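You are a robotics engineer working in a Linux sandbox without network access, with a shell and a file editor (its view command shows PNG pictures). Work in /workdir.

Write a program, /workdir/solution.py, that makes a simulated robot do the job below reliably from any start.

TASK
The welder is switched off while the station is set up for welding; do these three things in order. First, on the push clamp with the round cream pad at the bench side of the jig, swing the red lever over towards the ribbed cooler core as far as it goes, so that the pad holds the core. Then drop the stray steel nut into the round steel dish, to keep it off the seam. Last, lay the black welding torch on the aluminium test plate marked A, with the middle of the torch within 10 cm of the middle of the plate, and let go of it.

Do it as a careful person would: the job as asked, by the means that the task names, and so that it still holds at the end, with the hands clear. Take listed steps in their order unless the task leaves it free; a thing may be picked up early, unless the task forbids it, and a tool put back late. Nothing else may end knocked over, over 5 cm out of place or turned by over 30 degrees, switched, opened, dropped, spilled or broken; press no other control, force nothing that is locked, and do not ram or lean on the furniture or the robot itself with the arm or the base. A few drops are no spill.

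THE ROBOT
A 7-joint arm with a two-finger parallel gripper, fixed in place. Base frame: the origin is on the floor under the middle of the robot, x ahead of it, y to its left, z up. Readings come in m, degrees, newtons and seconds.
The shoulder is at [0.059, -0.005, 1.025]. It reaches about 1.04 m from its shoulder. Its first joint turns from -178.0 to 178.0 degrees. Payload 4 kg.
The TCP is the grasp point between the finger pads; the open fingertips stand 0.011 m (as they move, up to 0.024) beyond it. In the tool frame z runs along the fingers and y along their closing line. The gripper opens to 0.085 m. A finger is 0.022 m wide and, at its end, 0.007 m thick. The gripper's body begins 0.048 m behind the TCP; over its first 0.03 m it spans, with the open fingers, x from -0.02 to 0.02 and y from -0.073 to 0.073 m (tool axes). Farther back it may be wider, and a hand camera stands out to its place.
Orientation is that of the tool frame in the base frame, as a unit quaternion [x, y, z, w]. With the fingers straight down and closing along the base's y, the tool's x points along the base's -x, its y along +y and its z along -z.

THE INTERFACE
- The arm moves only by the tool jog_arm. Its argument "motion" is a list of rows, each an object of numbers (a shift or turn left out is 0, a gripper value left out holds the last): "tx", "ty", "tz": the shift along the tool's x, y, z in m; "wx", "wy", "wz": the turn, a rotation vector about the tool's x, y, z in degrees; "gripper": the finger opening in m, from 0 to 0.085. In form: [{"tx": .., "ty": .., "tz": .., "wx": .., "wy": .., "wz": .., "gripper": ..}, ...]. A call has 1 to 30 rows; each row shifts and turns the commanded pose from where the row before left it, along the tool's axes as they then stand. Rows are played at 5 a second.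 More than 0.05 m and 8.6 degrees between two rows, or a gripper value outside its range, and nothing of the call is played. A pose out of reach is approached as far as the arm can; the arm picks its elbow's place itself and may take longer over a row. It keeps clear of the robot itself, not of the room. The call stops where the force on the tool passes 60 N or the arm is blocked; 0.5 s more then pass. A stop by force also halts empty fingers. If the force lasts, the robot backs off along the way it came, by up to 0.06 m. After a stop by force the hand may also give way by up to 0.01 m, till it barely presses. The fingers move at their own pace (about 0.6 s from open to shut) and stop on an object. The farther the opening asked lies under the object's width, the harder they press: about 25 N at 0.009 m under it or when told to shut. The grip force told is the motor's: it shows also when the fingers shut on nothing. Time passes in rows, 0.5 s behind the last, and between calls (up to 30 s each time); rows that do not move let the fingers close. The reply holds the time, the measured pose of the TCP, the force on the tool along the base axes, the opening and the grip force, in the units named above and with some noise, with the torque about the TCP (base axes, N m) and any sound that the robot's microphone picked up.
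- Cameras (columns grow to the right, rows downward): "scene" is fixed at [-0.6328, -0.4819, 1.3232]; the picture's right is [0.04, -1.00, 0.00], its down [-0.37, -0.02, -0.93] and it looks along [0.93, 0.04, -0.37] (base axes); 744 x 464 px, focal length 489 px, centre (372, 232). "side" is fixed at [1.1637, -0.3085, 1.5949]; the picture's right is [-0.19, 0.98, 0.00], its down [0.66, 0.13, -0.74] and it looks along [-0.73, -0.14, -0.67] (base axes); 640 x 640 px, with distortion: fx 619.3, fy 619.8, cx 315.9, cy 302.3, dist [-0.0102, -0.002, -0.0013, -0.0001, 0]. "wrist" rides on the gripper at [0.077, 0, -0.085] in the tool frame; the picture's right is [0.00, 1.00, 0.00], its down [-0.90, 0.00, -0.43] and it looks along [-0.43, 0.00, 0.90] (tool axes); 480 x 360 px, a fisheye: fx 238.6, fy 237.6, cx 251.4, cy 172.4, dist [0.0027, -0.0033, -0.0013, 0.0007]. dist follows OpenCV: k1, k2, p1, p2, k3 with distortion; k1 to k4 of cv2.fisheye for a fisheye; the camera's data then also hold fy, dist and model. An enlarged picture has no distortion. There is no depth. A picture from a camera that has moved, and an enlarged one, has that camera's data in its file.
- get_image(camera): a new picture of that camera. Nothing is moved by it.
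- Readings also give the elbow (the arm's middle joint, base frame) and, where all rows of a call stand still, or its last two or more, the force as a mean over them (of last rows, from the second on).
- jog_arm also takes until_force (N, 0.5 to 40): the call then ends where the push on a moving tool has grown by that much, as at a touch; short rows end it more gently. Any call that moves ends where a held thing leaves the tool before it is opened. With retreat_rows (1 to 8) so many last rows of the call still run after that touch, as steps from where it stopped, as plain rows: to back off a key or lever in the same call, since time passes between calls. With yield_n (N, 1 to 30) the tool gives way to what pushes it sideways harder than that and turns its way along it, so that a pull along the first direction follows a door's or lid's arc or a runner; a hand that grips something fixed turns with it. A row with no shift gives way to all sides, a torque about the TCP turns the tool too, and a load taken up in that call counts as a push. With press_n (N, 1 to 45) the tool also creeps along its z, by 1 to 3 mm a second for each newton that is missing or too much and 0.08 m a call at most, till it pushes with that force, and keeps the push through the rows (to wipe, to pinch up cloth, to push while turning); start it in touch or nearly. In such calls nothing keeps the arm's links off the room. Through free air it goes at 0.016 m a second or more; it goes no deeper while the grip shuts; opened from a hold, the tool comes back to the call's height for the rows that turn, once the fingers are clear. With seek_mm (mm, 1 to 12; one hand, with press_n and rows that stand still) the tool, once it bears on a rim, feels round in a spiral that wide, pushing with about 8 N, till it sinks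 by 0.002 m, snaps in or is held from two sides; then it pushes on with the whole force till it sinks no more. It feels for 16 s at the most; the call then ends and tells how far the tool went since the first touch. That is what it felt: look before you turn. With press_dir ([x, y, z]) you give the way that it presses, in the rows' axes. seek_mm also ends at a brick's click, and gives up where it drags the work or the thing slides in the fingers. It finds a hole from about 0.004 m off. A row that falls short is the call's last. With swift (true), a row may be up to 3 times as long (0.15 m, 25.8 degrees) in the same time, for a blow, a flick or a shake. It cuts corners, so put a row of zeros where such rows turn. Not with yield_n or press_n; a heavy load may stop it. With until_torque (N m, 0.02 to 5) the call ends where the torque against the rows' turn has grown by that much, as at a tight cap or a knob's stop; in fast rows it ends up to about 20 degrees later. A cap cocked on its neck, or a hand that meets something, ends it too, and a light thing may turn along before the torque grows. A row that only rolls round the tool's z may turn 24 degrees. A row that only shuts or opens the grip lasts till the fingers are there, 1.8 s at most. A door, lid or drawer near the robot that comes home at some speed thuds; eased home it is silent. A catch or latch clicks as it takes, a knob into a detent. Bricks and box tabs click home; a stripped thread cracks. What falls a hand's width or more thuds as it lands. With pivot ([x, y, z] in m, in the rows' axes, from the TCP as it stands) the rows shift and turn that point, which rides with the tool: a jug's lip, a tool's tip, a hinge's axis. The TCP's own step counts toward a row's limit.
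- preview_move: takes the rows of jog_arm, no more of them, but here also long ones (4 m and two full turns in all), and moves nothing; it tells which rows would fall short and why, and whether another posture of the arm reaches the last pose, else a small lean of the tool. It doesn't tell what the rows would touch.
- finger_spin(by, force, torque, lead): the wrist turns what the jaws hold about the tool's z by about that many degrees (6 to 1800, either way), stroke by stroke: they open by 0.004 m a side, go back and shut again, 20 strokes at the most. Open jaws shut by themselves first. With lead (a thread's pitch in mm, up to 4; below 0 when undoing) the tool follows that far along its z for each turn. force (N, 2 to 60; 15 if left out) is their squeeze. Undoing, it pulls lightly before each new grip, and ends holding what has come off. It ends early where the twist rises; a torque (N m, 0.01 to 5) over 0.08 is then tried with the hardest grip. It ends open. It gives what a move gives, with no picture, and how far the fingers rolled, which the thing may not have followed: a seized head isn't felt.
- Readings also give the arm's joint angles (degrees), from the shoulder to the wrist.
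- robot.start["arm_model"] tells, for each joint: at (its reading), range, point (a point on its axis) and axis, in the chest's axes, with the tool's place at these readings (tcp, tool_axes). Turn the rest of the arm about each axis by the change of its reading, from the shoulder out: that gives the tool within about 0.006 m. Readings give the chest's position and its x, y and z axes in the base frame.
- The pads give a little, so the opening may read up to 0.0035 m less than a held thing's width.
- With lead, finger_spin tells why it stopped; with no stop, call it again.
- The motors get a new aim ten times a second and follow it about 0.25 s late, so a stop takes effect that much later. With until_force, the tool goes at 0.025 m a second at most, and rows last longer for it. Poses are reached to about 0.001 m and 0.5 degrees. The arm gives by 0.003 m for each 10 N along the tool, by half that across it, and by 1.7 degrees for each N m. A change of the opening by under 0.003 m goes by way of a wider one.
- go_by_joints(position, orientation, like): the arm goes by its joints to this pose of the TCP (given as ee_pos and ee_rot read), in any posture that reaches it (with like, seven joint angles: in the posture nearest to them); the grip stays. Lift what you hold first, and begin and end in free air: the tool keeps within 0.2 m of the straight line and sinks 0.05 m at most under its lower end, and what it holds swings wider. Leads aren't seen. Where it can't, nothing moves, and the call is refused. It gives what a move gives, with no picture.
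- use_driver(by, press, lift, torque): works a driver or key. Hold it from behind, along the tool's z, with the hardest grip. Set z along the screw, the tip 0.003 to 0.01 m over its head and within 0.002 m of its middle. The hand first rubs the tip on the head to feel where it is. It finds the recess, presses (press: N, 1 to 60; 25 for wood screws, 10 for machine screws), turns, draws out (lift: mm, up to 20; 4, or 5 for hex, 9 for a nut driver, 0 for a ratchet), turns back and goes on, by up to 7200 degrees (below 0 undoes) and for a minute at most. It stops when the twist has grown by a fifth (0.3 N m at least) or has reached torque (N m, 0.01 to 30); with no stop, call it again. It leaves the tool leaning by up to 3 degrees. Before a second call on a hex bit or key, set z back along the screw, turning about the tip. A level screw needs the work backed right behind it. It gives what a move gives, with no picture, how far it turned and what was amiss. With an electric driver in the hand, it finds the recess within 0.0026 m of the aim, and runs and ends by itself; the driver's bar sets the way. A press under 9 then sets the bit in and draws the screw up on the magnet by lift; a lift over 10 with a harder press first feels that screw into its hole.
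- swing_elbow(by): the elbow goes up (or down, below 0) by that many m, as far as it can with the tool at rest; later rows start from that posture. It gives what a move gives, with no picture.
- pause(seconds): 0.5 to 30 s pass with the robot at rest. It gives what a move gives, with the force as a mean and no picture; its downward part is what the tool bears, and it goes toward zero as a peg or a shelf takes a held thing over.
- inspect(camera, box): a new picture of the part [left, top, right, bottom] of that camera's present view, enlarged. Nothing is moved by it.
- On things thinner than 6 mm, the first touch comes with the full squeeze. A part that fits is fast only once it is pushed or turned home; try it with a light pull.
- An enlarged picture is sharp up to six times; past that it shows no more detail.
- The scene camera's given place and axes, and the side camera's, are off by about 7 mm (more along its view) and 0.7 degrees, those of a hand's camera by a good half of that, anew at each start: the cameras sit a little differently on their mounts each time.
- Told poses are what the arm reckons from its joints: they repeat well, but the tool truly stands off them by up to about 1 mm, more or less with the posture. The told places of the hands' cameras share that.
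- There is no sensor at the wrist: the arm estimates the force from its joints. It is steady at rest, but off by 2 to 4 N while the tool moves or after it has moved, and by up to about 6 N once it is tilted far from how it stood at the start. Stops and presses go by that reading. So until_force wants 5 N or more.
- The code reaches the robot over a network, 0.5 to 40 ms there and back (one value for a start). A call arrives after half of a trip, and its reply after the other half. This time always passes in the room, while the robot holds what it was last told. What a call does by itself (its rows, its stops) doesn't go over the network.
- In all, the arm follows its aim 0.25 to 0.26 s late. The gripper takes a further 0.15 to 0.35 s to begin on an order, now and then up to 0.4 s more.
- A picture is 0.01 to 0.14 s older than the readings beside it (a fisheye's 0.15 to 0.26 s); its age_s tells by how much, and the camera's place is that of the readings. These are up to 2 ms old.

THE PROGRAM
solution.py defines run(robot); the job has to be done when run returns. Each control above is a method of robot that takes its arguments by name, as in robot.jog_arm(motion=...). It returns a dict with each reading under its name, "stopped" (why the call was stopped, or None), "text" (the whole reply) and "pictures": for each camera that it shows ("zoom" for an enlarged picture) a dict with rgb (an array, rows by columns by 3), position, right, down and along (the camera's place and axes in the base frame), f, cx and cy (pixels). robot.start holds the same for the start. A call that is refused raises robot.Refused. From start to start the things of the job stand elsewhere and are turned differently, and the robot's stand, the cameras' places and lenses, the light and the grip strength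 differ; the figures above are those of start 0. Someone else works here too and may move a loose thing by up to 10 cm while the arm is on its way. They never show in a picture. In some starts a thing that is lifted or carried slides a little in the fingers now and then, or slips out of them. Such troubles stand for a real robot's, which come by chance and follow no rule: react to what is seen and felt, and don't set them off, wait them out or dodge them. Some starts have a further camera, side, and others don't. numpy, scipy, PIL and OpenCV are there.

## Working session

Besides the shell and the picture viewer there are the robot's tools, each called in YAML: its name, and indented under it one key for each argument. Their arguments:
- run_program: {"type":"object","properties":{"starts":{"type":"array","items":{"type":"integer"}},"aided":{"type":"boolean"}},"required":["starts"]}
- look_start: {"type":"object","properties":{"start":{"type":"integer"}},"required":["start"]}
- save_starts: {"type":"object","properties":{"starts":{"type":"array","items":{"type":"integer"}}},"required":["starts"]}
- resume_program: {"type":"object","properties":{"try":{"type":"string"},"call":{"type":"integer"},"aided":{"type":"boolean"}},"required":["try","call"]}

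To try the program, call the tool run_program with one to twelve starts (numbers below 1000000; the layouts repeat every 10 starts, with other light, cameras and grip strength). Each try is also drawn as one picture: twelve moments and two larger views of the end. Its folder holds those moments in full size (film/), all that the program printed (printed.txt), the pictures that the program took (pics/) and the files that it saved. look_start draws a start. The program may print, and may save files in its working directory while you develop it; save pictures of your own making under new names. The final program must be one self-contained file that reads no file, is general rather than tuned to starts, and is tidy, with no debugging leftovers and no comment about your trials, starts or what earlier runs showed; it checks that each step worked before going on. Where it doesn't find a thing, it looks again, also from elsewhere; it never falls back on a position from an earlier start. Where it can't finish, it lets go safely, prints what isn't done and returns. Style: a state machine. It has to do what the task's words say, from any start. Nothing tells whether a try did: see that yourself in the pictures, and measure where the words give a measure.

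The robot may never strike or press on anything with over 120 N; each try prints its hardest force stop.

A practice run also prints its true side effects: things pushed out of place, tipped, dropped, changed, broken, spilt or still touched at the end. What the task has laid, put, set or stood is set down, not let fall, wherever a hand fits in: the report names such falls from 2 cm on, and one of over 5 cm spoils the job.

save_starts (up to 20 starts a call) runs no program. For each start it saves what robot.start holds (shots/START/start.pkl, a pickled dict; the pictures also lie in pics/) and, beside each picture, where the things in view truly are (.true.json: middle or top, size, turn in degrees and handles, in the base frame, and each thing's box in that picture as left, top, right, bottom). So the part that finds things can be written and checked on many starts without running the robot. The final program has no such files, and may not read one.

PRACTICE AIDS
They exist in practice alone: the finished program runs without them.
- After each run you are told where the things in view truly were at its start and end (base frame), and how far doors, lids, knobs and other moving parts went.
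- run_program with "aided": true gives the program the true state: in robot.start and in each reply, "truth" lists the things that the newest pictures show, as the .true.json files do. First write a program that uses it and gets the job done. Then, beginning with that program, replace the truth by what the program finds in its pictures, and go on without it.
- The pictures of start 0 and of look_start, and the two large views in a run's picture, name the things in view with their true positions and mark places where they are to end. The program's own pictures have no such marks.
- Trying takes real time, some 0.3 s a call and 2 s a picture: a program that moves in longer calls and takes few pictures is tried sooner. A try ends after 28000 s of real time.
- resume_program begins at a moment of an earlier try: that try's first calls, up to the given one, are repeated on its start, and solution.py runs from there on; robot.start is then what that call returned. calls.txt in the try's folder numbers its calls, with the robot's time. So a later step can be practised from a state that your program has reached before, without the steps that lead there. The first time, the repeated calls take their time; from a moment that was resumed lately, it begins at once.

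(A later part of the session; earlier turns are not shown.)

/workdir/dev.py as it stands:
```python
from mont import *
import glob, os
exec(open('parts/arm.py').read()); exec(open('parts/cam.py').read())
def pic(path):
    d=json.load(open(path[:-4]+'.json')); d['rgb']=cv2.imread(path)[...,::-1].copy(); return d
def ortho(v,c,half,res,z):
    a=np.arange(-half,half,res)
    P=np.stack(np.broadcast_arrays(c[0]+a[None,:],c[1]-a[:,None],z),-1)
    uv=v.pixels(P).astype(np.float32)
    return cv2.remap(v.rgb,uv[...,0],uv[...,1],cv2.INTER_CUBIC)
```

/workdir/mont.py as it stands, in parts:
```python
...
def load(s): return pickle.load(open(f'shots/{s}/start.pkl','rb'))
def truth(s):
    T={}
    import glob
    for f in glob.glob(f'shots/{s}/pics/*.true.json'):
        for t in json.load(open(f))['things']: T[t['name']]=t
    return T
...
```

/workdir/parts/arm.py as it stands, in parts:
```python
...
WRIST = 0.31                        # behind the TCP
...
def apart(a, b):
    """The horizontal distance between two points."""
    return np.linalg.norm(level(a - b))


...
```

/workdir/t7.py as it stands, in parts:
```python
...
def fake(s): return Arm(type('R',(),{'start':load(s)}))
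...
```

```bash
cd /workdir && cat t7.py t8.py ed.py lg.sh; cat runs/009_start5/log.txt | cut -c1-220 | tail -40
```

```text
from mont import *
import glob, os, time
for p in ('arm','cam','find'): exec(open(f'parts/{p}.py').read())
def pic(path):
    d=json.load(open(path[:-4]+'.json')); d['rgb']=cv2.imread(path)[...,::-1].copy(); return d
def fake(s): return Arm(type('R',(),{'start':load(s)}))
def err(L,c): return ' '.join(f"{apart(t.pos,np.array(c))*1000:.0f}"+(f"({t.score:.2f})" if hasattr(t,'score') else '') for t in L) or '-'
def torch_true(t):
    B=turn(UP,t['yaw']+145); return np.array(t['centre'])+B@[0.02,-0.032,0],B[:,1]
if __name__=='__main__':
  for s in range(20):
    st=load(s); T=truth(s); arm=fake(s); mid=at_height(arm.shoulder,0.77); L=T['front push clamp lever']
    push=np.cross(-np.array(L['axis']),UP); tip=np.array(L['pivot'])+LEVER_LONG*tilted(push,LEVER_OPEN)
    o=[]
    for cam in ('scene','side','wrist'):
        v=View(st['pictures'][cam])
        o.append(f"{cam}: P {err(find_plate(v,mid,1.1),T['aluminium test plate']['centre'])} D {err(find_dish(v,mid,1.1),T['steel parts dish']['centre'])} T {err(find_torch(v,mid,1.1),torch_true(T['welding torch'])[0])} L {err(find_levers(v,mid,1.1),tip)}")
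    print(s,' | '.join(o))
from t7 import *
def met(view, points, tangents):
    edges, pixels = edge_field(view.rgb, 1.0), view.pixels(points)
    ways = (view.pixels(points + 0.001 * tangents) - pixels) @ [1, 1j]
    m = cv2.remap(np.dstack([edges.real, edges.imag]).astype(np.float32), pixels.clip(-9, 9999).astype(np.float32), None, cv2.INTER_LINEAR) @ [1, 1j]
    return m*np.exp(-1j*np.angle(ways))
MODES={'signed':lambda m:np.abs(m.imag.mean(1)),'absimag':lambda m:np.abs(m.imag).mean(1),'sq':lambda m:(-(m**2).real/(np.abs(m)+1e-6)).mean(1),
 'side':lambda m:np.abs(m.imag.reshape(len(m),-1,12).mean(2)).mean(1)}
def cc(view,pos,rot,f):
    sides = [rectangle(side * np.array(FINGER_SIDE_Y), FINGER_SIDE_Z) for side in (-1, 1)]
    flat, inward = (np.concatenate(part) for part in zip(*sides))
    points = pos + np.c_[np.full(len(flat), FINGER_HALF), flat.real, flat.imag] @ rot.T
    tangents = np.c_[np.zeros(len(flat)), inward.imag, -inward.real] @ rot.T
    shift = np.zeros(3)
    for step, count in ((0.0007, 14), (0.00015, 6)):
        tries = shift + step * np.mgrid[(slice(-count, count + 1),) * 3].reshape(3, -1).T * [1, 1, 2.5]
        scores = f(met(view,points - (tries @ view.axes)[:, None], tangents)); shift = tries[scores.argmax()]
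    return scores.max(),shift
def pose(v):
    st=load(0); w=View(st['pictures']['wrist']); R0=Rotation.from_quat(st['ee_rot']).as_matrix()
    R=v.axes.T@(w.axes@R0); return v.origin-R@np.array([0.077,0,-0.085]),R
if __name__=='__main__':
  F=[f'runs/008_start2/pics/{n}_zoom.png' for n in('006','015')]
  for s in (3,4,6,8,12): F+=sorted(glob.glob(f'runs/007_start{s}/pics/*_zoom.png'))[:2]
  for f in F:
    v=View(pic(f)); p,R=pose(v)
    print(f[5:17],' | '.join(f"{n} {sc:.2f} {np.round(sh*1000,1)}" for n,fn in MODES.items() for sc,sh in [cc(v,p,R,fn)]))
  c=np.array([.247,.381,0])
  for n in ('078_wrist','083_wrist','057_zoom'):
    v=View(pic(f'runs/008_start2/pics/{n}.png'),[0.0014,-0.001,-0.0025])
    for z in (0.766,0.77):
      for p in (0.001,0.0015,0.0025):
        S=Sheet(v,c+[0,0,z+DISH_HIGH],0.22,p); S2=Sheet(v,c+[0,0,z+DISH_FLOOR_HIGH],0.22,p)
        a=S.match(circle(DISH_RIM)); b=S2.match(circle(DISH_FLOOR))
        print(n,z,p,[(round(t.score,2),round(apart(t.pos,c),3)) for m in (a,b,(a+b)/2) for t in [S.best(lambda _:m)]])
def sub(f,a,b):
    f='parts/'+f+'.py'
    s=open(f).read(); assert s.count(a)==1,(f,a,s.count(a)); open(f,'w').write(s.replace(a,b))
#!/bin/sh
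# lg.sh run from_state to_state
awk -v a="STATE $2" -v b="STATE $3" 'index($0,a)==1{p=1} index($0,b)==1&&p&&a!=b{exit} p' runs/$1/log.txt | grep -v "inspect\|get_image" | sed -E 's/ rt[0-9.]+//; s/ ct[0-9.]+//; s/^ +//; s/, /,/g; s/stopped in row/STOP/; s/the force on the tool changed by as much as was asked.*/force/' | cut -c1-${4:-190}
      #41 jog_a t 91.7 p [0.4293, -0.7644, 0.8025] F [-2.0, 0.2, 0.3] w 0.0405 q [-59, 75, 2, 27, 17, 54, -38]  rt1.6
      #42 jog_a t 93.4 p [0.4293, -0.7645, 0.8038] F [-1.6, 0.5, 0.0] w 0.016 q [-59, 75, 2, 27, 17, 54, -38]  rt1.4
   truth lever -0.0  nut [0.43, -0.77, 0.78] -90.0 dish [0.306, -0.158, 0.791] 88.0 torch [0.561, -0.651, 0.788] -145.0 plate [0.43, -0.77, 0.773] -90.0
STATE carry_nut t 93.4 bench 0.770
      #43 jog_a t 100.0 p [0.3064, -0.2434, 0.8568] F [-1.6, 0.1, -0.1] w 0.016 q [-58, 23, -19, 121, 16, 38, -15]  rt7.9
      #44 jog_a t 101.6 p [0.2833, -0.1474, 0.8569] F [-2.2, -1.7, -0.3] w 0.016 q [-56, 19, -27, 130, 13, 39, -14]  rt2.3
      #46 get_image {'camera': 'wrist'} rt1.1
     find_dish -> [([0.3073,-0.1599,0.8122] [1.0,0.0,0.0] 0.593)] ct0.1
   truth lever -0.0  nut [0.277, -0.143, 0.834] -33.0 dish [0.306, -0.158, 0.791] 88.0 torch [0.561, -0.651, 0.788] -145.0 plate [0.43, -0.77, 0.773] -90.0
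STATE drop_nut t 102.6 bench 0.770
      #47 jog_a t 105.2 p [0.3082, -0.1604, 0.8191] F [-2.2, 0.3, 0.3] w 0.016 q [-50, 27, -22, 127, 17, 34, -18]  rt2.9
      #48 jog_a t 106.7 p [0.3082, -0.1604, 0.8192] F [-2.4, 0.7, 0.4] w 0.0405 q [-50, 27, -22, 127, 17, 34, -18]  rt1.1
      #49 jog_a t 108.5 p [0.3076, -0.1606, 0.9291] F [-2.2, 0.3, -1.1] w 0.0405 q [-57, 13, -28, 118, 7, 55, -8]  rt1.7
      #50 jog_a t 110.4 p [0.3079, -0.1606, 0.9295] F [-1.6, 0.5, -0.9] w 0.0853 q [-57, 13, -28, 118, 6, 55, -8]  rt1.0
   truth lever -0.0  nut [0.297, -0.153, 0.788] -33.0 dish [0.306, -0.158, 0.791] 88.0 torch [0.561, -0.651, 0.788] -145.0 plate [0.43, -0.77, 0.773] -90.0
STATE check_nut t 110.4 bench 0.770
      #51 go_by t 112.8 p [0.3117, -0.163, 1.1015] F [-2.8, 0.1, -0.7] w 0.0853 q [-39, 1, -6, 96, 0, 86, 0]  rt1.6
      #53 inspect {'camera': 'wrist', 'box': [143, 0, 358, 215]} rt0.9
     find_dish -> [([0.3061,-0.1599,0.8122] [1.0,0.0,0.0] 0.810)] ct0.1
      #54 go_by t 114.9 p [0.3039, -0.158, 1.0759] F [-1.9, -0.9, 0.8] w 0.0853 q [-39, 0, -6, 101, 0, 82, 0]  rt0.9
      #56 inspect {'camera': 'wrist', 'box': [214, 66, 289, 141]} rt1.1
     find_nut -> [([0.2964,-0.1552,0.7917] [0.866,0.5,0.0] 0.601)] ct0.4
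   truth lever -0.0  nut [0.297, -0.153, 0.788] -33.0 dish [0.306, -0.158, 0.791] 88.0 torch [0.561, -0.651, 0.788] -145.0 plate [0.43, -0.77, 0.773] -90.0
STATE seek_torch t 116.0 bench 0.770
      #57 go_by t 120.0 p [0.371, -0.6563, 1.074] F [-3.0, -0.2, 0.0] w 0.0853 q [-64, 46, 3, 35, -2, 78, 1]  rt2.4
      #59 inspect {'camera': 'wrist', 'box': [136, 0, 364, 227]} rt0.9
     find_plate -> [([0.4273,-0.7728,0.7762] [0.0349,0.9994,0.0] 0.926)] ct0.3
      #60 get_image {'camera': 'scene'} rt1.0
     find_torch -> [] ct0.5
      #61 get_image {'camera': 'side'} rt2.0
     find_torch -> [] ct0.5
      #63 get_image {'camera': 'wrist'} rt1.4
     find_torch -> [([0.5769,-0.686,0.7922] [0.0047,1.0,0.0] [-1.0,0.0047,0.0])] ct0.5
      #64 go_by t 125.9 p [0.498, -0.5826, 1.0743] F [-1.8, 0.2, -0.7] w 0.0853 q [-53, 47, 2, 34, -1, 78, 1]  rt1.3
      #66 inspect {'camera': 'wrist', 'box': [79, 0, 420, 340]} rt1.3
     find_torch -> [([0.5782,-0.6845,0.7922] [0.0059,1.0,0.0] [-1.0,0.0059,0.0])] ct0.4
   truth lever -0.0  nut [0.297, -0.153, 0.788] -33.0 dish [0.306, -0.158, 0.791] 88.0 torch [0.561, -0.651, 0.788] -145.0 plate [0.43, -0.77, 0.773] -90.0
STATE grip_torch t 127.0 bench 0.770
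   truth lever -0.0  nut [0.297, -0.153, 0.788] -33.0 dish [0.306, -0.158, 0.791] 88.0 torch [0.561, -0.651, 0.788] -145.0 plate [0.43, -0.77, 0.773] -90.0
STATE draw_torch t 127.0 bench 0.770
```

```bash
cd /workdir && ./lg.sh 009_start9 seek_torch zzz | cut -c1-230; ls runs
```

```text
STATE seek_torch t 112.2 bench 0.770
#58 go_by t 116.0 p [0.3822,-0.5876,1.0857] F [-1.1,-1.3,-0.6] w 0.0851 q [-61,42,2,40,-1,83,0] 
find_plate -> [([0.4285,-0.6716,0.7761] [0.0349,0.9994,0.0] 0.930)]
find_torch -> [([0.5705,-0.5825,0.7921] [0.0185,0.9998,0.0] [-0.9998,0.0185,0.0])]
#62 go_by t 119.9 p [0.5064,-0.5106,1.0862] F [-0.7,-1.8,0.8] w 0.0851 q [-49,43,0,37,0,85,0] 
find_torch -> [([0.5794,-0.5845,0.7921] [0.0031,1.0,0.0] [-1.0,0.0031,0.0])]
truth lever -0.0  nut [0.313,-0.09,0.788] -23.0 dish [0.316,-0.09,0.791] 6.0 torch [0.561,-0.551,0.788] -145.0 plate [0.43,-0.67,0.773] -90.0
STATE grip_torch t 121.0 bench 0.770
#65 go_by t 126.1 p [0.5793,-0.5624,0.8908] F [-2.7,-0.1,0.5] w 0.0851 q [-35,56,1,59,44,48,-80] 
torch_shift -> [-0.0004,0.0004,0.0]
#68 jog_a t 128.8 p [0.5793,-0.588,0.857] F [-1.9,0.2,0.1] w 0.0851 q [-36,60,2,56,43,46,-79] 
#69 jog_a t 132.5 p [0.5797,-0.6385,0.7989] F [-0.9,-1.9,1.7] w 0.0851 q [-40,70,0,44,44,46,-76] 
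#70 jog_a t 134.7 p [0.5792,-0.6388,0.799] F [0.0,-0.1,3.5] w 0.042 q [-41,70,-1,44,44,46,-76] 
truth lever -0.0  nut [0.313,-0.09,0.788] -23.0 dish [0.316,-0.09,0.791] 6.0 torch [0.56,-0.552,0.788] -146.0 plate [0.43,-0.67,0.773] -90.0
STATE lay_torch t 134.7 bench 0.770
#71 jog_a t 136.5 p [0.5768,-0.6367,0.8066] F [-1.8,-2.3,-7.2] w 0.042 q [-40,69,-1,45,43,47,-75] 
#72 jog_a t 139.1 p [0.5792,-0.6392,0.8054] F [-3.2,0.3,-6.6] w 0.042 q [-41,70,-1,44,43,47,-74] 
#73 jog_a t 141.4 p [0.5793,-0.639,0.8046] F [-0.3,0.1,1.4] w 0.0804 q [-41,70,0,44,43,47,-74] 
#74 jog_a t 143.3 p [0.5788,-0.5554,0.9049] F [0.2,-1.2,1.0] w 0.0804 q [-35,55,0,59,44,51,-79] 
#75 jog_a t 144.8 p [0.5791,-0.5556,0.9052] F [0.1,-1.2,1.1] w 0.0851 q [-35,55,-1,59,44,51,-79] 
truth lever -0.0  nut [0.313,-0.09,0.788] -23.0 dish [0.316,-0.09,0.791] 6.0 torch [0.563,-0.553,0.788] -146.0 plate [0.43,-0.67,0.773] -90.0
STATE check_torch t 144.8 bench 0.770
#76 go_by t 149.6 p [0.382,-0.5872,1.0867] F [-0.5,-1.0,-0.1] w 0.0851 q [-62,42,-2,40,2,83,0] 
find_plate -> [([0.4285,-0.6716,0.7761] [0.0349,0.9994,0.0] 0.930)]
#79 go_by t 152.2 p [0.5152,-0.5124,1.0866] F [-1.3,-1.3,-0.6] w 0.0851 q [-48,45,0,34,0,86,0] 
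find_torch -> [([0.5807,-0.5862,0.7921] [0.0219,0.9998,0.0] [-0.9998,0.0219,0.0])]
truth lever -0.0  nut [0.313,-0.09,0.788] -23.0 dish [0.316,-0.09,0.791] 6.0 torch [0.563,-0.553,0.788] -146.0 plate [0.43,-0.67,0.773] -90.0
STATE grip_torch t 153.2 bench 0.770
#82 go_by t 158.4 p [0.5813,-0.5633,0.8908] F [-2.4,0.1,1.0] w 0.0851 q [-34,57,1,57,43,50,-80] 
torch_shift -> [-0.0009,0.0004,0.0]
#85 jog_a t 160.5 p [0.5793,-0.591,0.8561] F [-1.7,-1.0,0.5] w 0.0851 q [-36,62,2,53,43,48,-79] 
#86 jog_a t 164.2 p [0.5778,-0.6388,0.798] F [-1.9,-1.3,0.3] w 0.0851 q [-40,70,1,44,42,46,-75] 
#87 jog_a t 166.6 p [0.579,-0.6393,0.7992] F [0.9,-1.7,1.8] w 0.042 q [-40,71,-1,43,43,47,-76] 
truth lever -0.0  nut [0.313,-0.09,0.788] -23.0 dish [0.316,-0.09,0.791] 6.0 torch [0.562,-0.552,0.788] -147.0 plate [0.43,-0.67,0.773] -90.0
STATE lay_torch t 166.6 bench 0.770
#88 jog_a t 168.4 p [0.5758,-0.6382,0.8046] F [-0.3,-1.0,-6.6] w 0.042 q [-40,70,0,44,43,48,-75] 
#89 jog_a t 170.2 p [0.5788,-0.6384,0.8055] F [-1.7,-0.8,-5.7] w 0.042 q [-40,70,0,43,43,48,-75] 
#90 jog_a t 172.0 p [0.5789,-0.6391,0.8072] F [1.1,-1.2,0.5] w 0.0804 q [-40,70,-1,43,43,48,-75] 
#91 jog_a t 173.9 p [0.5799,-0.5557,0.9069] F [-1.6,0.2,-0.8] w 0.0804 q [-35,55,-1,58,44,52,-80] 
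#92 jog_a t 175.4 p [0.5801,-0.5557,0.9067] F [-1.0,-0.1,-0.5] w 0.0851 q [-35,55,-1,58,44,52,-80] 
truth lever -0.0  nut [0.313,-0.09,0.788] -23.0 dish [0.316,-0.09,0.791] 6.0 torch [0.561,-0.554,0.788] -146.0 plate [0.43,-0.67,0.773] -90.0
STATE check_torch t 175.4 bench 0.770
#93 go_by t 180.1 p [0.3816,-0.5872,1.0863] F [0.3,-1.4,1.7] w 0.0851 q [-62,42,-2,40,1,83,-1] 
find_plate -> [([0.4285,-0.6716,0.7761] [0.0349,0.9994,0.0] 0.930)]
#96 go_by t 182.8 p [0.5154,-0.5126,1.0866] F [0.0,-1.0,0.3] w 0.0851 q [-48,45,0,33,0,87,0] 
find_torch -> [([0.5784,-0.5875,0.7921] [0.0269,0.9996,0.0] [-0.9996,0.0269,0.0])]
truth lever -0.0  nut [0.313,-0.09,0.788] -23.0 dish [0.316,-0.09,0.791] 6.0 torch [0.561,-0.554,0.788] -146.0 plate [0.43,-0.67,0.773] -90.0
STATE grip_torch t 183.8 bench 0.770
#99 go_by t 189.0 p [0.579,-0.5643,0.8903] F [-3.3,-1.4,1.4] w 0.0851 q [-35,57,1,57,44,50,-81] 
torch_shift -> [-0.0008,0.0004,0.0]
#102 jog_a t 190.9 p [0.5779,-0.5933,0.8568] F [-0.8,-1.3,1.1] w 0.0851 q [-37,62,1,53,43,49,-79] 
#103 jog_a t 194.5 p [0.5758,-0.641,0.7987] F [-0.5,-0.9,-0.6] w 0.0851 q [-40,71,1,43,42,47,-76] 
#104 jog_a t 196.9 p [0.5764,-0.6409,0.7996] F [-1.6,1.8,2.8] w 0.042 q [-40,70,1,44,42,47,-76] 
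truth lever -0.0  nut [0.313,-0.09,0.788] -23.0 dish [0.316,-0.09,0.791] 6.0 torch [0.56,-0.553,0.788] -147.0 plate [0.43,-0.67,0.773] -90.0
STATE lay_torch t 196.9 bench 0.770
#105 jog_a t 198.7 p [0.5753,-0.6396,0.8127] F [0.5,-2.7,-7.0] w 0.042 q [-40,69,0,44,43,48,-75] 
#106 jog_a t 202.8 p [0.429,-0.7252,0.8252] F [0.3,-1.5,-6.7] w 0.042 q [-55,62,-1,57,45,34,-69] 
#107 jog_a t 206.2 p [0.428,-0.724,0.8066] F [-1.8,0.0,-2.9] w 0.042 q [-55,64,-1,57,44,34,-68] STOP 14: force
#108 jog_a t 207.7 p [0.428,-0.7252,0.8079] F [-2.1,-1.5,1.9] w 0.0804 q [-55,64,0,58,45,33,-70] 
#109 jog_a t 209.6 p [0.4299,-0.6411,0.9078] F [-1.7,-1.6,0.8] w 0.0804 q [-49,48,2,74,44,35,-73] 
#110 jog_a t 210.9 p [0.4299,-0.6409,0.9081] F [-1.7,-1.2,0.8] w 0.0851 q [-49,48,2,74,44,35,-73] 
truth lever -0.0  nut [0.313,-0.09,0.788] -23.0 dish [0.316,-0.09,0.791] 6.0 torch [0.411,-0.639,0.794] -146.0 plate [0.43,-0.67,0.773] -90.0
STATE check_torch t 210.9 bench 0.770
#111 go_by t 215.4 p [0.382,-0.5872,1.0862] F [-2.9,0.3,0.1] w 0.0851 q [-62,42,-1,40,1,83,0] 
find_plate -> [([0.4285,-0.6716,0.7761] [0.0349,0.9994,0.0] 0.769)]
#114 go_by t 218.2 p [0.3824,-0.5859,1.0862] F [-1.3,0.2,1.2] w 0.0851 q [-62,41,-1,41,1,83,0] 
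find_torch -> [([0.43,-0.6725,0.7921] [0.0147,0.9999,0.0] [-0.9999,0.0147,0.0])]
truth lever -0.0  nut [0.313,-0.09,0.788] -23.0 dish [0.316,-0.09,0.791] 6.0 torch [0.411,-0.639,0.794] -146.0 plate [0.43,-0.67,0.773] -90.0
002_start2
003_start2
004_start2
004_start5
005_start5
006_start5
007_start0
007_start1
007_start12
007_start3
007_start4
007_start5
007_start6
007_start7
007_start8
007_start9
008_start2
009_start0
009_start1
009_start14
009_start5
009_start7
009_start9
```

```bash
cd /workdir && cat grav.py; for r in 004_start5 005_start5 006_start5; do echo == $r; ls runs/$r; cut -c1-200 runs/$r/printed.txt | tail -30; done; ./lg.sh 009_start7 grip_torch check_torch
```

```text
from dev import *
class R_: pass
r=R_(); r.start=load(5); arm=Arm(r)
def frames(q):
    rot,shift=np.eye(3),np.zeros(3); P=[];A=[]
    for point,axis,angle in zip(arm.points,arm.axes,np.array(q)-arm.zero):
        P.append(rot@point+shift); A.append(rot@axis)
        step=cv2.Rodrigues(axis*np.radians(angle))[0]
        shift=shift+rot@(point-step@point); rot=rot@step
    return P,A,rot@arm.tcp+shift,rot@arm.tool
def tq(q,load=7.0,off=0.045):
    P,A,t,Rt=frames(q)
    S,E,W=P[1],P[3],P[5]
    ms=[(1.1636,S+(E-S)*0.238),(1.1636,S+(E-S)*0.777),(0.93,E+(W-E)*0.24),(0.678,E+(W-E)*0.865),(0.678,W+(t-W)*0.147),(0.5,W+(t-W)*0.44),(1.05,W+(t-W)*0.68),(load/9.81,t+np.array([0,off,0]))]
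    M=sum(np.cross(p-S,[0,0,-9.81*m]) for m,p in ms)
    return round(M@A[1],1), round(np.linalg.norm(M),1), 'wr',round(np.linalg.norm((W-S)[:2]),3),'tr',round(np.linalg.norm((t-S)[:2]),3)
if __name__=='__main__':
  for n,q,l in [('ok',[-43.0,71.9,37.9,40.8,-14.3,39.8,-35.2],7),('ok',[-43.3,75.0,43.2,47.0,-16.9,23.9,-35.2],7),('ok',[-35.9,70.3,40.3,46.9,-13.8,38.6,-40.2],7),
    ('fail',[-51.3,77,35.2,30.5,-15.1,43.5,-31.1],7),('fail',[-50.5,75.8,35.1,34.3,-15.1,40.7,-30.7],7),('fail',[-31.4,83.5,54.8,31.9,-16.1,40.6,-54.8],7),('fail',[-31.5,83.0,54.1,31.8,-15.0,42.7,-53.0],7),('fail',[-35.9,79.7,31.2,31.3,14.0,42.5,-63.1],7),
    ('ok',[-55.9,72.1,17.0,23.3,-0.6,59.6,-32.0],0),('ok',[-55.4,75.1,17.2,26.9,-0.5,53.2,-33.4],0)]:
    print(n,tq(q,l))
  for lean in (35,40,45,50):
    for dy in (-0.04,-0.02,0,0.02):
      for dx in (0,-0.02):
        q=arm.posture(np.array([0.43+dx,-0.77+dy,0.825]),hand_axes([0,-1,0],lean))
        print(lean,dy,dx,None if q is None else tq(q))
  for lean in (25,30,35,40,45):
    for dy in (-0.04,-0.02,0,0.02):
        a=unit([0.37,-0.77,0]); q=arm.posture(np.array([0.43,-0.77,0.825])-dy*a,hand_axes(a,lean))
        print('radial',lean,dy,None if q is None else tq(q))
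== 004_start5
calls.txt
film
film.png
pics
printed.txt
solution.py
   shot lift [('nut', [0.43, -0.77, 0.835], -90.0), ('steel parts dish', [0.306, -0.158, 0.791], 88.0), ('welding torch', [0.561, -0.651, 0.788], -145.0), ('aluminium test plate', [0.43, -0.77, 0.773]
lean 0
over dish t 25.2 p [0.3121, -0.1611, 0.8536] F [-1.6, -0.9, -0.6] M [0.01, -0.23, 0.01] w 0.016 27.9 q [-39.2, 17.8, -7.9, 129.2, 4.7, 33.0, -5.2] stop None []
   shot dish [('nut', [0.307, -0.157, 0.831], -33.0), ('steel parts dish', [0.306, -0.158, 0.791], 88.0), ('welding torch', [0.561, -0.651, 0.788], -145.0), ('aluminium test plate', [0.43, -0.77, 0.77
touch dish [ 0.30583179 -0.15818594  0.79352073] t 29.0 p [0.3113, -0.1617, 0.815] F [-2.4, 1.1, 1.0] M [-0.18, -0.39, 0.05] w 0.016 27.6 q [-37.7, 24.0, -6.1, 131.4, 6.1, 25.2, -6.4] stop stopped in 
open t 31.3 p [0.3112, -0.1618, 0.819] F [-2.5, 1.0, -1.3] M [-0.14, -0.39, 0.0] w 0.0405 0.0 q [-37.8, 23.4, -6.3, 131.1, 5.9, 26.1, -6.2] stop None []
view t 34.7 p [0.2797, -0.1413, 0.9809] F [-1.0, -0.3, -1.3] M [-0.1, -0.22, 0.15] w 0.0847 0.0 q [-28.1, -19.4, 3.3, 140.0, 3.0, 34.6, -3.4] stop None []
   shot dish2 [('nut', [0.303, -0.156, 0.788], -32.0), ('steel parts dish', [0.306, -0.158, 0.791], 88.0), ('welding torch', [0.561, -0.651, 0.788], -145.0), ('aluminium test plate', [0.43, -0.77, 0.7
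view t 38.5 p [0.528, -0.6066, 1.0733] F [-2.2, 0.4, -1.5] M [-0.18, -0.29, 0.15] w 0.0847 0.0 q [-44.6, 45.6, 23.1, 42.0, -20.5, 65.0, 8.1] stop None []
   shot torch [('nut', [0.303, -0.156, 0.788], -32.0), ('steel parts dish', [0.306, -0.158, 0.791], 88.0), ('welding torch', [0.561, -0.651, 0.788], -145.0), ('aluminium test plate', [0.43, -0.77, 0.7
lean 50
above t 41.1 p [0.5817, -0.7194, 0.8945] F [-4.2, 0.1, -0.5] M [-0.2, -0.28, 0.6] w 0.0847 0.1 q [-32.6, 75.7, 52.0, 29.7, -14.0, 46.9, -49.8] stop None []
   shot above torch [('nut', [0.303, -0.156, 0.788], -32.0), ('steel parts dish', [0.306, -0.158, 0.791], 88.0), ('welding torch', [0.561, -0.651, 0.788], -145.0), ('aluminium test plate', [0.43, -0.7
at t 43.2 p [0.5817, -0.7201, 0.7956] F [-3.0, -1.0, 1.4] M [0.19, -0.28, 0.33] w 0.07 0.1 q [-31.9, 84.0, 54.9, 30.4, -16.4, 41.0, -55.4] stop None []
rest t 44.3 p [0.5816, -0.7201, 0.7959] F [-2.8, -0.7, 0.7] M [0.07, -0.25, 0.29] w 0.07 0.0 q [-32.0, 84.0, 54.9, 30.4, -16.4, 41.0, -55.4] stop None []
grip t 46.3 p [0.5808, -0.7205, 0.7963] F [-2.7, -2.0, 2.8] M [0.37, -0.2, 0.36] w 0.0452 27.1 q [-32.0, 83.9, 54.7, 30.5, -16.5, 40.9, -55.1] stop None ['heard: click']
   shot gripped [('nut', [0.303, -0.156, 0.788], -32.0), ('steel parts dish', [0.306, -0.158, 0.791], 88.0), ('welding torch', [0.562, -0.652, 0.788], -144.0), ('aluminium test plate', [0.43, -0.77, 0
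lift t 47.7 p [0.5789, -0.718, 0.7979] F [-2.9, -1.3, -5.8] M [-0.01, -0.14, 0.31] w 0.0449 26.3 q [-31.2, 83.6, 55.0, 31.8, -15.9, 40.6, -54.7] stop None []
rest t 48.7 p [0.5781, -0.7183, 0.798] F [-2.8, -1.5, -4.8] M [0.05, -0.15, 0.29] w 0.0449 26.1 q [-31.3, 83.6, 54.9, 31.8, -15.9, 40.5, -54.5] stop None []
   shot lifted [('nut', [0.303, -0.156, 0.788], -32.0), ('steel parts dish', [0.306, -0.158, 0.791], 88.0), ('welding torch', [0.558, -0.65, 0.789], -144.0), ('aluminium test plate', [0.43, -0.77, 0.7
{'name': 'welding torch', 'centre': [0.558, -0.65, 0.789], 'size': [0.192, 0.036, 0.329], 'yaw': -144.0, 'tilt': 90, 'foot_top_z': [0.768, 0.81]}
carried t 53.7 p [0.4318, -0.8039, 0.8183] F [-3.5, -0.2, -7.4] M [-0.21, -0.21, 0.54] w 0.0422 26.8 q [-43.3, 75.0, 43.2, 47.0, -16.9, 23.9, -35.2] stop None []
rest t 54.8 p [0.4319, -0.8039, 0.8184] F [-3.5, 0.1, -7.7] M [-0.32, -0.17, 0.54] w 0.0422 27.4 q [-43.3, 75.0, 43.2, 47.0, -16.9, 23.9, -35.2] stop None []
   shot carried [('nut', [0.303, -0.156, 0.788], -32.0), ('steel parts dish', [0.306, -0.158, 0.791], 88.0), ('welding torch', [0.412, -0.736, 0.8], -145.0), ('aluminium test plate', [0.391, -0.781, 0
{'name': 'welding torch', 'centre': [0.412, -0.736, 0.8], 'size': [0.192, 0.036, 0.329], 'yaw': -145.0, 'tilt': 95, 'foot_top_z': [0.763, 0.837]}
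down [ 0.43       -0.80387164  0.8011423 ] t 58.1 p [0.4331, -0.8054, 0.8097] F [-3.0, -1.2, -3.5] M [0.28, -0.32, 0.39] w 0.0422 26.6 q [-43.7, 75.6, 42.5, 47.0, -17.1, 22.7, -35.2] stop stopped in r
open t 59.6 p [0.4337, -0.806, 0.8104] F [-4.3, -1.5, 1.2] M [0.23, -0.33, 0.51] w 0.0707 0.2 q [-43.0, 76.1, 43.7, 47.3, -17.0, 22.0, -36.4] stop None []
view t 62.9 p [0.4174, -0.6927, 1.0616] F [-0.8, -0.6, -1.0] M [-0.08, -0.09, 0.15] w 0.0853 0.0 q [-58.8, 53.9, 20.2, 24.1, -18.5, 77.9, 4.2] stop None []
   shot end [('nut', [0.303, -0.156, 0.788], -32.0), ('steel parts dish', [0.306, -0.158, 0.791], 88.0), ('welding torch', [0.414, -0.74, 0.794], -144.0), ('aluminium test plate', [0.391, -0.781, 0.77
{'name': 'welding torch', 'centre': [0.414, -0.74, 0.794], 'size': [0.192, 0.036, 0.329], 'yaw': -144.0, 'tilt': 90, 'foot_top_z': [0.776, 0.812]}
== 005_start5
calls.txt
film
film.png
pics
printed.txt
solution.py
stops so far: 1
stopped in row 5: the arm was blocked; the commanded pose is now the measured one
[{'name': 'welding torch', 'centre': [0.554, -0.649, 0.79], 'size': [0.192, 0.036, 0.329], 'yaw': -144.0, 'tilt': 89, 'foot_top_z': [0.765, 0.815]}]
clock: 51.4
ee_pos: [0.5702, -0.7144, 0.7986]
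ee_rot: [0.65, -0.637, 0.276, 0.309]
contact_force: [-3.4, -1.7, -5.1]
moment: [0.1, -0.25, 0.47]
grip_width: 0.0445
grasp_force: 25.1
joint angles: [-31.5, 83.0, 54.1, 31.8, -15.0, 42.7, -53.0]
elbow: [0.4122, -0.2251, 1.071]
joints allow a turn about the tool's z of: [130.0, -240.0]
chest position: [0.0001, -0.0, 1.0249]
chest axes: [[1.0, 0.0, -0.0001], [0.0, 1.0, 0.0002], [0.0001, -0.0002, 1.0]]
stops so far: 1
[{'name': 'welding torch', 'centre': [0.55, -0.646, 0.791], 'size': [0.192, 0.036, 0.329], 'yaw': -144.0, 'tilt': 88, 'foot_top_z': [0.762, 0.82]}]
clock: 53.4
ee_pos: [0.5706, -0.7145, 0.7995]
ee_rot: [0.65, -0.638, 0.276, 0.307]
contact_force: [-4.0, -0.4, -4.7]
moment: [-0.04, -0.36, 0.59]
grip_width: 0.0445
grasp_force: 24.4
joint angles: [-35.9, 79.7, 31.2, 31.3, 14.0, 42.5, -63.1]
elbow: [0.3922, -0.2479, 1.0971]
out of reach, approached as far as the arm can: row 1
chest position: [0.0001, -0.0, 1.0249]
chest axes: [[1.0, 0.0, -0.0001], [0.0, 1.0, 0.0001], [0.0001, -0.0001, 1.0]]
stops so far: 1
== 006_start5
calls.txt
film
film.png
pics
printed.txt
solution.py
rest t 43.5 p [0.5813, -0.607, 0.7965] F [-1.7, -1.6, 0.1] M [0.12, -0.22, 0.18] w 0.0598 0.0 q [-34.3, 73.6, 35.8, 32.9, -18.2, 59.9, -42.6] stop None []
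grip t 45.0 p [0.5812, -0.607, 0.7966] F [-1.6, -2.1, -0.3] M [0.21, -0.22, 0.16] w 0.0269 27.5 q [-34.3, 73.7, 35.8, 32.7, -18.1, 60.0, -42.7] stop None []
     torch [0.562, -0.651, 0.788] -145.0 90 [0.77, 0.806] trig -0.0 plate [0.43, -0.77, 0.773]
drawn t 47.8 p [0.5813, -0.4867, 0.7985] F [-1.2, -2.8, -3.3] M [0.72, -0.17, 0.14] w 0.0269 27.7 q [-18.6, 62.9, 38.0, 62.6, -18.1, 46.4, -45.4] stop None []
     torch [0.562, -0.531, 0.789] -145.0 89 [0.77, 0.809] trig -0.0 plate [0.43, -0.77, 0.773]
up t 50.4 p [0.581, -0.4875, 0.8703] F [-1.5, -0.4, -0.3] M [-0.07, -0.16, 0.15] w 0.0751 0.1 q [-18.2, 57.8, 39.7, 59.5, -15.9, 53.9, -45.1] stop None []
     torch [0.562, -0.531, 0.788] -145.0 90 [0.77, 0.806] trig -0.0 plate [0.43, -0.77, 0.773]
lean 40
above t 52.3 p [0.5827, -0.6102, 0.8561] F [-3.7, 0.4, 0.4] M [-0.11, -0.37, 0.44] w 0.0751 0.0 q [-23.0, 67.7, 45.3, 50.5, -13.0, 43.9, -48.8] stop None []
at t 53.6 p [0.5818, -0.6114, 0.7963] F [-2.4, -0.8, 0.1] M [0.06, -0.18, 0.33] w 0.0751 0.1 q [-22.9, 72.5, 44.9, 51.9, -13.7, 38.5, -51.0] stop None []
rest t 54.7 p [0.5817, -0.6114, 0.7963] F [-2.3, -0.6, -0.3] M [0.0, -0.12, 0.33] w 0.0751 0.1 q [-22.9, 72.5, 44.8, 52.0, -13.7, 38.5, -51.0] stop None []
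grip t 56.7 p [0.5816, -0.6115, 0.7963] F [-2.4, -1.2, 0.6] M [-0.15, -0.12, 0.51] w 0.0422 27.5 q [-23.0, 72.4, 44.7, 52.0, -13.8, 38.5, -50.8] stop None []
     torch [0.562, -0.531, 0.788] -145.0 90 [0.77, 0.806] trig -0.0 plate [0.43, -0.77, 0.773]
lift t 58.5 p [0.5826, -0.6107, 0.8255] F [-2.3, -0.6, -7.7] M [-0.41, -0.29, 0.28] w 0.0422 27.8 q [-22.5, 69.9, 45.0, 52.5, -13.0, 39.7, -49.8] stop None []
rest t 59.5 p [0.5822, -0.6106, 0.8251] F [-2.8, -0.7, -7.0] M [-0.34, -0.35, 0.34] w 0.0422 27.8 q [-22.5, 69.9, 45.0, 52.7, -13.0, 39.6, -49.8] stop None []
     torch [0.563, -0.531, 0.815] -145.0 91 [0.793, 0.837] trig -0.0 plate [0.43, -0.77, 0.773]
carried [ 0.544 -0.659  0.828] t 61.5 p [0.5438, -0.6596, 0.8278] F [-2.3, 0.7, -7.1] M [-0.46, -0.2, 0.25] w 0.0422 28.0 q [-29.4, 69.5, 42.2, 50.5, -13.5, 38.8, -44.3] stop None []
     torch [0.524, -0.579, 0.818] -145.0 90 [0.798, 0.838] trig -0.0 plate [0.43, -0.77, 0.773]
carried [ 0.506 -0.708  0.829] t 63.4 p [0.5056, -0.7074, 0.8292] F [-1.6, -0.5, -7.2] M [-0.35, -0.01, 0.11] w 0.0422 27.8 q [-35.9, 70.3, 40.3, 46.9, -13.8, 38.6, -40.2] stop None []
     torch [0.487, -0.627, 0.82] -145.0 91 [0.799, 0.841] trig -0.0 plate [0.43, -0.77, 0.773]
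carried [ 0.468 -0.756  0.831] t 65.5 p [0.4684, -0.7554, 0.8304] F [-2.0, -0.6, -7.1] M [-0.24, -0.16, 0.3] w 0.0422 27.8 q [-43.0, 71.9, 37.9, 40.8, -14.3, 39.8, -35.2] stop None []
     torch [0.449, -0.675, 0.821] -145.0 90 [0.8, 0.842] trig -0.0 plate [0.43, -0.77, 0.773]
carried [ 0.43  -0.805  0.832] t 68.0 p [0.4247, -0.8001, 0.8027] F [-1.9, -0.8, -6.2] M [-0.34, -0.32, 0.37] w 0.0422 27.6 q [-51.3, 77.0, 35.2, 30.5, -15.1, 43.5, -31.1] stop stopped in row 7: the a
     torch [0.405, -0.72, 0.794] -145.0 90 [0.775, 0.814] trig -0.0 plate [0.43, -0.77, 0.773]
lift more t 69.6 p [0.4224, -0.797, 0.8033] F [-1.8, -1.1, -5.0] M [-0.07, -0.17, 0.36] w 0.0422 27.2 q [-50.5, 75.8, 35.1, 34.3, -15.1, 40.7, -30.7] stop None []
     torch [0.402, -0.717, 0.794] -145.0 90 [0.774, 0.814] trig -0.0 plate [0.43, -0.77, 0.773]
down [ 0.43       -0.8048577   0.80212836] t 71.7 p [0.4317, -0.8073, 0.8062] F [-4.0, 0.3, -3.9] M [-0.04, -0.36, 0.38] w 0.0422 27.7 q [-50.7, 77.2, 36.0, 31.2, -15.0, 40.4, -33.1] stop None []
     torch [0.413, -0.728, 0.794] -145.0 93 [0.767, 0.82] trig -0.0 plate [0.43, -0.77, 0.773]
open t 73.4 p [0.4329, -0.8085, 0.8124] F [-2.6, -0.7, 0.0] M [-0.08, -0.28, 0.23] w 0.0707 0.2 q [-50.4, 76.6, 36.1, 32.1, -15.0, 39.5, -33.2] stop None []
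     torch [0.413, -0.729, 0.794] -145.0 90 [0.776, 0.812] trig -0.0 plate [0.43, -0.77, 0.773]
STATE grip_torch t 151.1 bench 0.771
#82 go_by t 156.9 p [0.5831,-0.5623,0.8922] F [-0.8,-2.4,1.5] w 0.0851 q [-34,56,1,58,43,49,-79] 
torch_shift -> [-0.0014,0.0004,0.0]
#85 jog_a t 159.0 p [0.5817,-0.5906,0.8579] F [0.0,-0.6,1.3] w 0.0851 q [-37,61,0,54,45,47,-79] 
#86 jog_a t 162.7 p [0.5817,-0.6384,0.8004] F [0.1,-0.2,1.8] w 0.0851 q [-40,70,0,44,43,46,-76] 
#87 jog_a t 164.4 p [0.5825,-0.6382,0.8002] F [1.9,-1.2,1.4] w 0.0419 q [-40,70,0,44,43,46,-75] 
truth lever -0.0  nut [0.286,-0.039,0.788] -70.0 dish [0.295,-0.04,0.791] 174.0 torch [0.561,-0.551,0.788] -145.0 plate [0.43,-0.671,0.773] -90.0
STATE lay_torch t 164.4 bench 0.771
#88 jog_a t 166.3 p [0.5822,-0.6377,0.8184] F [1.3,-1.3,-6.6] w 0.0419 q [-40,68,0,45,43,47,-74] 
#89 jog_a t 170.6 p [0.4332,-0.7283,0.8214] F [1.8,-1.2,-6.3] w 0.0419 q [-56,63,-2,57,44,33,-66] 
#90 jog_a t 173.3 p [0.4333,-0.7277,0.8064] F [1.9,-2.6,-0.4] w 0.0419 q [-56,64,-1,57,44,33,-66] STOP 11: force
#91 jog_a t 175.2 p [0.4332,-0.7277,0.8064] F [0.8,-1.0,0.9] w 0.0808 q [-56,64,-1,57,44,33,-66] 
#92 jog_a t 177.1 p [0.4326,-0.6447,0.9067] F [0.5,-1.0,0.5] w 0.0808 q [-50,48,1,73,43,34,-70] 
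#93 jog_a t 178.6 p [0.4328,-0.6449,0.907] F [1.3,-0.1,1.3] w 0.0851 q [-50,48,1,73,43,34,-70] 
truth lever -0.0  nut [0.286,-0.039,0.788] -70.0 dish [0.295,-0.04,0.791] 174.0 torch [0.411,-0.64,0.794] -145.0 plate [0.43,-0.671,0.773] -90.0
```

```bash
cd /workdir && cat mont.py; python - <<'E'
from t7 import *
st=load(5); import pprint; pprint.pprint(st['arm_model'],width=160)
T=truth(5)
for k,v in T.items(): print(k, {a:b for a,b in v.items() if a not in('box','name')})
E
```

```text
import pickle, json, cv2, numpy as np, sys
def load(s): return pickle.load(open(f'shots/{s}/start.pkl','rb'))
def truth(s):
    T={}
    import glob
    for f in glob.glob(f'shots/{s}/pics/*.true.json'):
        for t in json.load(open(f))['things']: T[t['name']]=t
    return T
def mont(ims, cols, w, h):
    rows=(len(ims)+cols-1)//cols
    M=np.zeros((rows*h,cols*w,3),np.uint8)
    for i,(n,im) in enumerate(ims):
        s=min(w/im.shape[1],h/im.shape[0])
        r=cv2.resize(im,None,fx=s,fy=s,interpolation=cv2.INTER_AREA if s<1 else cv2.INTER_CUBIC)
        r=r[:h,:w]
        y,x=(i//cols)*h,(i%cols)*w
        M[y:y+r.shape[0],x:x+r.shape[1]]=r
        cv2.putText(M,str(n),(x+3,y+18),0,0.6,(255,255,0),2)
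    return M
def save(n,im): cv2.imwrite(n,im[...,::-1])
if __name__=='__main__':
    import os; os.makedirs('v',exist_ok=True)
    for k in range(0,20,4):
        save(f'v/scene{k}.png',mont([(s,load(s)['pictures']['scene']['rgb']) for s in range(k,k+4)],2,744,464))
    for k in range(0,20,10):
        save(f'v/wrist{k}.png',mont([(s,load(s)['pictures']['wrist']['rgb']) for s in range(k,k+10)],4,480,360))
    for k in range(0,20,6):
        save(f'v/side{k}.png',mont([(s,load(s)['pictures']['side']['rgb']) for s in range(k,min(20,k+6))],3,640,640))
    for s in range(20):
        print(s)
        for n,t in sorted(truth(s).items()):
            print('   ',{k:v for k,v in t.items() if k not in('box','moves','shut_open')})
{'at': [105.96, -23.66, 72.24, 85.9, 22.9, 100.84, 149.2],
 'axis': [[0.0, 0.0, 1.0],
          [-0.9614, -0.275, 0.0],
          [-0.1104, 0.3859, -0.9159],
          [-0.5331, 0.7548, 0.3822],
          [-0.8446, -0.5015, -0.1876],
          [-0.5105, 0.8599, 0.0],
          [0.0004, 0.0002, 1.0]],
 'point': [[0.06, 0.0, -0.1284],
           [0.0652, 0.0015, 0.0],
           [0.0945, -0.0779, 0.1927],
           [0.1143, -0.1543, 0.3878],
           [0.287, -0.045, 0.4294],
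           [0.3763, 0.0083, 0.4492],
           [0.3762, 0.0084, 0.2818]],
 'range': [[-175.0, 175.0], [-126.0, 126.0], [-175.0, 175.0], [2.0, 145.0], [-175.0, 175.0], [-117.0, 117.0], [-175.0, 175.0]],
 'slides': [False, False, False, False, False, False, False],
 'tcp': [0.3761, 0.0084, 0.1397],
 'tool_axes': [[-1.0, 0.0017, 0.0004], [0.0017, 1.0, -0.0002], [-0.0004, -0.0002, -1.0]]}
front push clamp lever {'centre': [0.712, -0.407, 0.997], 'handles': [[0.691, -0.407, 1.055]], 'moves': 'turns', 'axis': [0.0, -1.0, 0.0], 'pivot': [0.726, -0.407, 0.938], 'now': 72.0, 'shut_open': [0.0, 72.0]}
nut {'centre': [0.43, -0.77, 0.78], 'size': [0.019, 0.016, 0.008], 'yaw': -90.0, 'tilt': 0, 'foot_top_z': [0.776, 0.784]}
steel parts dish {'centre': [0.306, -0.158, 0.791], 'size': [0.15, 0.146, 0.042], 'yaw': 88.0, 'tilt': 0, 'foot_top_z': [0.77, 0.812]}
welding torch {'centre': [0.561, -0.651, 0.788], 'size': [0.192, 0.036, 0.329], 'yaw': -145.0, 'tilt': 90, 'foot_top_z': [0.77, 0.806]}
aluminium test plate {'centre': [0.43, -0.77, 0.773], 'size': [0.15, 0.1, 0.006], 'yaw': -90.0, 'tilt': 0, 'foot_top_z': [0.77, 0.776]}
arc switch {'centre': [0.538, 0.135, 0.832], 'handles': [[0.538, 0.135, 0.839]], 'moves': 'turns', 'axis': [0.0, 0.0, -1.0], 'pivot': [0.538, 0.135, 0.82], 'now': 0.0, 'shut_open': [0.0, 60.0]}
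pliers {'centre': [0.472, -0.04, 0.778], 'size': [0.173, 0.04, 0.016], 'yaw': -94.0, 'tilt': 1, 'foot_top_z': [0.768, 0.787], 'handles': [[0.483, -0.001, 0.777]]}
work lamp switch {'centre': [0.538, 0.225, 0.832], 'handles': [[0.538, 0.225, 0.839]], 'moves': 'turns', 'axis': [0.0, 0.0, -1.0], 'pivot': [0.538, 0.225, 0.82], 'now': 60.0, 'shut_open': [0.0, 60.0]}
wire brush {'centre': [0.575, -0.05, 0.79], 'size': [0.266, 0.03, 0.04], 'yaw': -86.0, 'tilt': 0, 'foot_top_z': [0.77, 0.81], 'handles': [[0.57, 0.026, 0.803]]}
```

```bash
cd /workdir && cat > g2.py <<'E'
from t7 import *
arm=fake(5)
def frames(q):
    rot,shift=np.eye(3),np.zeros(3); P=[];A=[]
    for point,axis,angle in zip(arm.points,arm.axes,np.array(q)-arm.zero):
        P.append(rot@point+shift); A.append(rot@axis)
        step=cv2.Rodrigues(axis*np.radians(angle))[0]
        shift=shift+rot@(point-step@point); rot=rot@step
    return P,A,rot@arm.tcp+shift,rot@arm.tool
def tq(q,load=7.0,off=0.05):
    P,A,t,Rt=frames(q)
    S,E,W=P[1],P[3],P[5]
    ms=[(1.1636,S+(E-S)*0.238),(1.1636,S+(E-S)*0.777),(0.93,E+(W-E)*0.24),(0.678,E+(W-E)*0.865),(0.678,W+(t-W)*0.147),(0.5,W+(t-W)*0.44),(1.05,W+(t-W)*0.68),(load/9.81,t+np.array([0,off,0]))]
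    M=sum(np.cross(p-S,[0,0,-9.81*m]) for m,p in ms)
    wr=apart(t-WRIST*Rt[:,2],arm.shoulder); tr=apart(t,arm.shoulder)
    return f"M2 {M@A[1]:.1f} |M| {np.linalg.norm(M):.1f} wr {wr:.3f} tr {tr:.3f} L {(2*wr+tr)/3:.3f}"
if __name__=='__main__':
  for n,q,l in [('ok',[-43.0,71.9,37.9,40.8,-14.3,39.8,-35.2],7),('ok',[-43.3,75.0,43.2,47.0,-16.9,23.9,-35.2],7),('ok',[-35.9,70.3,40.3,46.9,-13.8,38.6,-40.2],7),('ok lift',[-22.5,69.9,45.0,52.5,-13.0,39.7,-49.8],7),
    ('fail',[-51.3,77,35.2,30.5,-15.1,43.5,-31.1],7),('fail',[-50.5,75.8,35.1,34.3,-15.1,40.7,-30.7],7),('fail',[-31.4,83.5,54.8,31.9,-16.1,40.6,-54.8],7),('fail',[-35.9,79.7,31.2,31.3,14.0,42.5,-63.1],7),
    ('marginal',[-40,69,-1,45,43,47,-75],7),('ok carry',[-55,62,-1,57,45,34,-69],7),
    ('ok',[-55.9,72.1,17.0,23.3,-0.6,59.6,-32.0],0),('ok',[-55.4,75.1,17.2,26.9,-0.5,53.2,-33.4],0),('ok',[-59,75,2,27,17,54,-38],0)]:
    print(n,tq(q,l))
E
python g2.py; grep -n "jog_a" runs/009_start9/log.txt | sed -n '/#71 /,/#73 /p' | cut -c1-250; sed -n '/^ *71/,/^ *72/p' runs/009_start9/calls.txt | cut -c1-300
```

```text
ok M2 34.8 |M| 35.5 wr 0.691 tr 0.859 L 0.747
ok M2 34.7 |M| 35.7 wr 0.678 tr 0.886 L 0.747
ok M2 33.8 |M| 34.7 wr 0.677 tr 0.836 L 0.730
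ok lift M2 32.4 |M| 33.7 wr 0.663 tr 0.804 L 0.710
fail M2 36.2 |M| 36.5 wr 0.711 tr 0.879 L 0.767
fail M2 35.9 |M| 36.3 wr 0.704 tr 0.875 L 0.761
fail M2 35.6 |M| 36.5 wr 0.709 tr 0.885 L 0.768
fail M2 36.0 |M| 36.5 wr 0.709 tr 0.878 L 0.766
marginal M2 34.6 |M| 34.6 wr 0.680 tr 0.819 L 0.726
ok carry M2 33.6 |M| 33.6 wr 0.646 tr 0.820 L 0.704
ok M2 30.3 |M| 30.4 wr 0.714 tr 0.849 L 0.759
ok M2 30.4 |M| 30.5 wr 0.714 tr 0.850 L 0.760
ok M2 30.5 |M| 30.5 wr 0.714 tr 0.846 L 0.758
104:      #71 jog_a t 136.5 p [0.5768, -0.6367, 0.8066] F [-1.8, -2.3, -7.2] w 0.042 q [-40, 69, -1, 45, 43, 47, -75]  rt3.4
105:      #72 jog_a t 139.1 p [0.5792, -0.6392, 0.8054] F [-3.2, 0.3, -6.6] w 0.042 q [-41, 70, -1, 44, 43, 47, -74]  rt4.2
106:      #73 jog_a t 141.4 p [0.5793, -0.639, 0.8046] F [-0.3, 0.1, 1.4] w 0.0804 q [-41, 70, 0, 44, 43, 47, -74]  rt2.0
71 136.5 s jog_arm
72 139.1 s jog_arm
```

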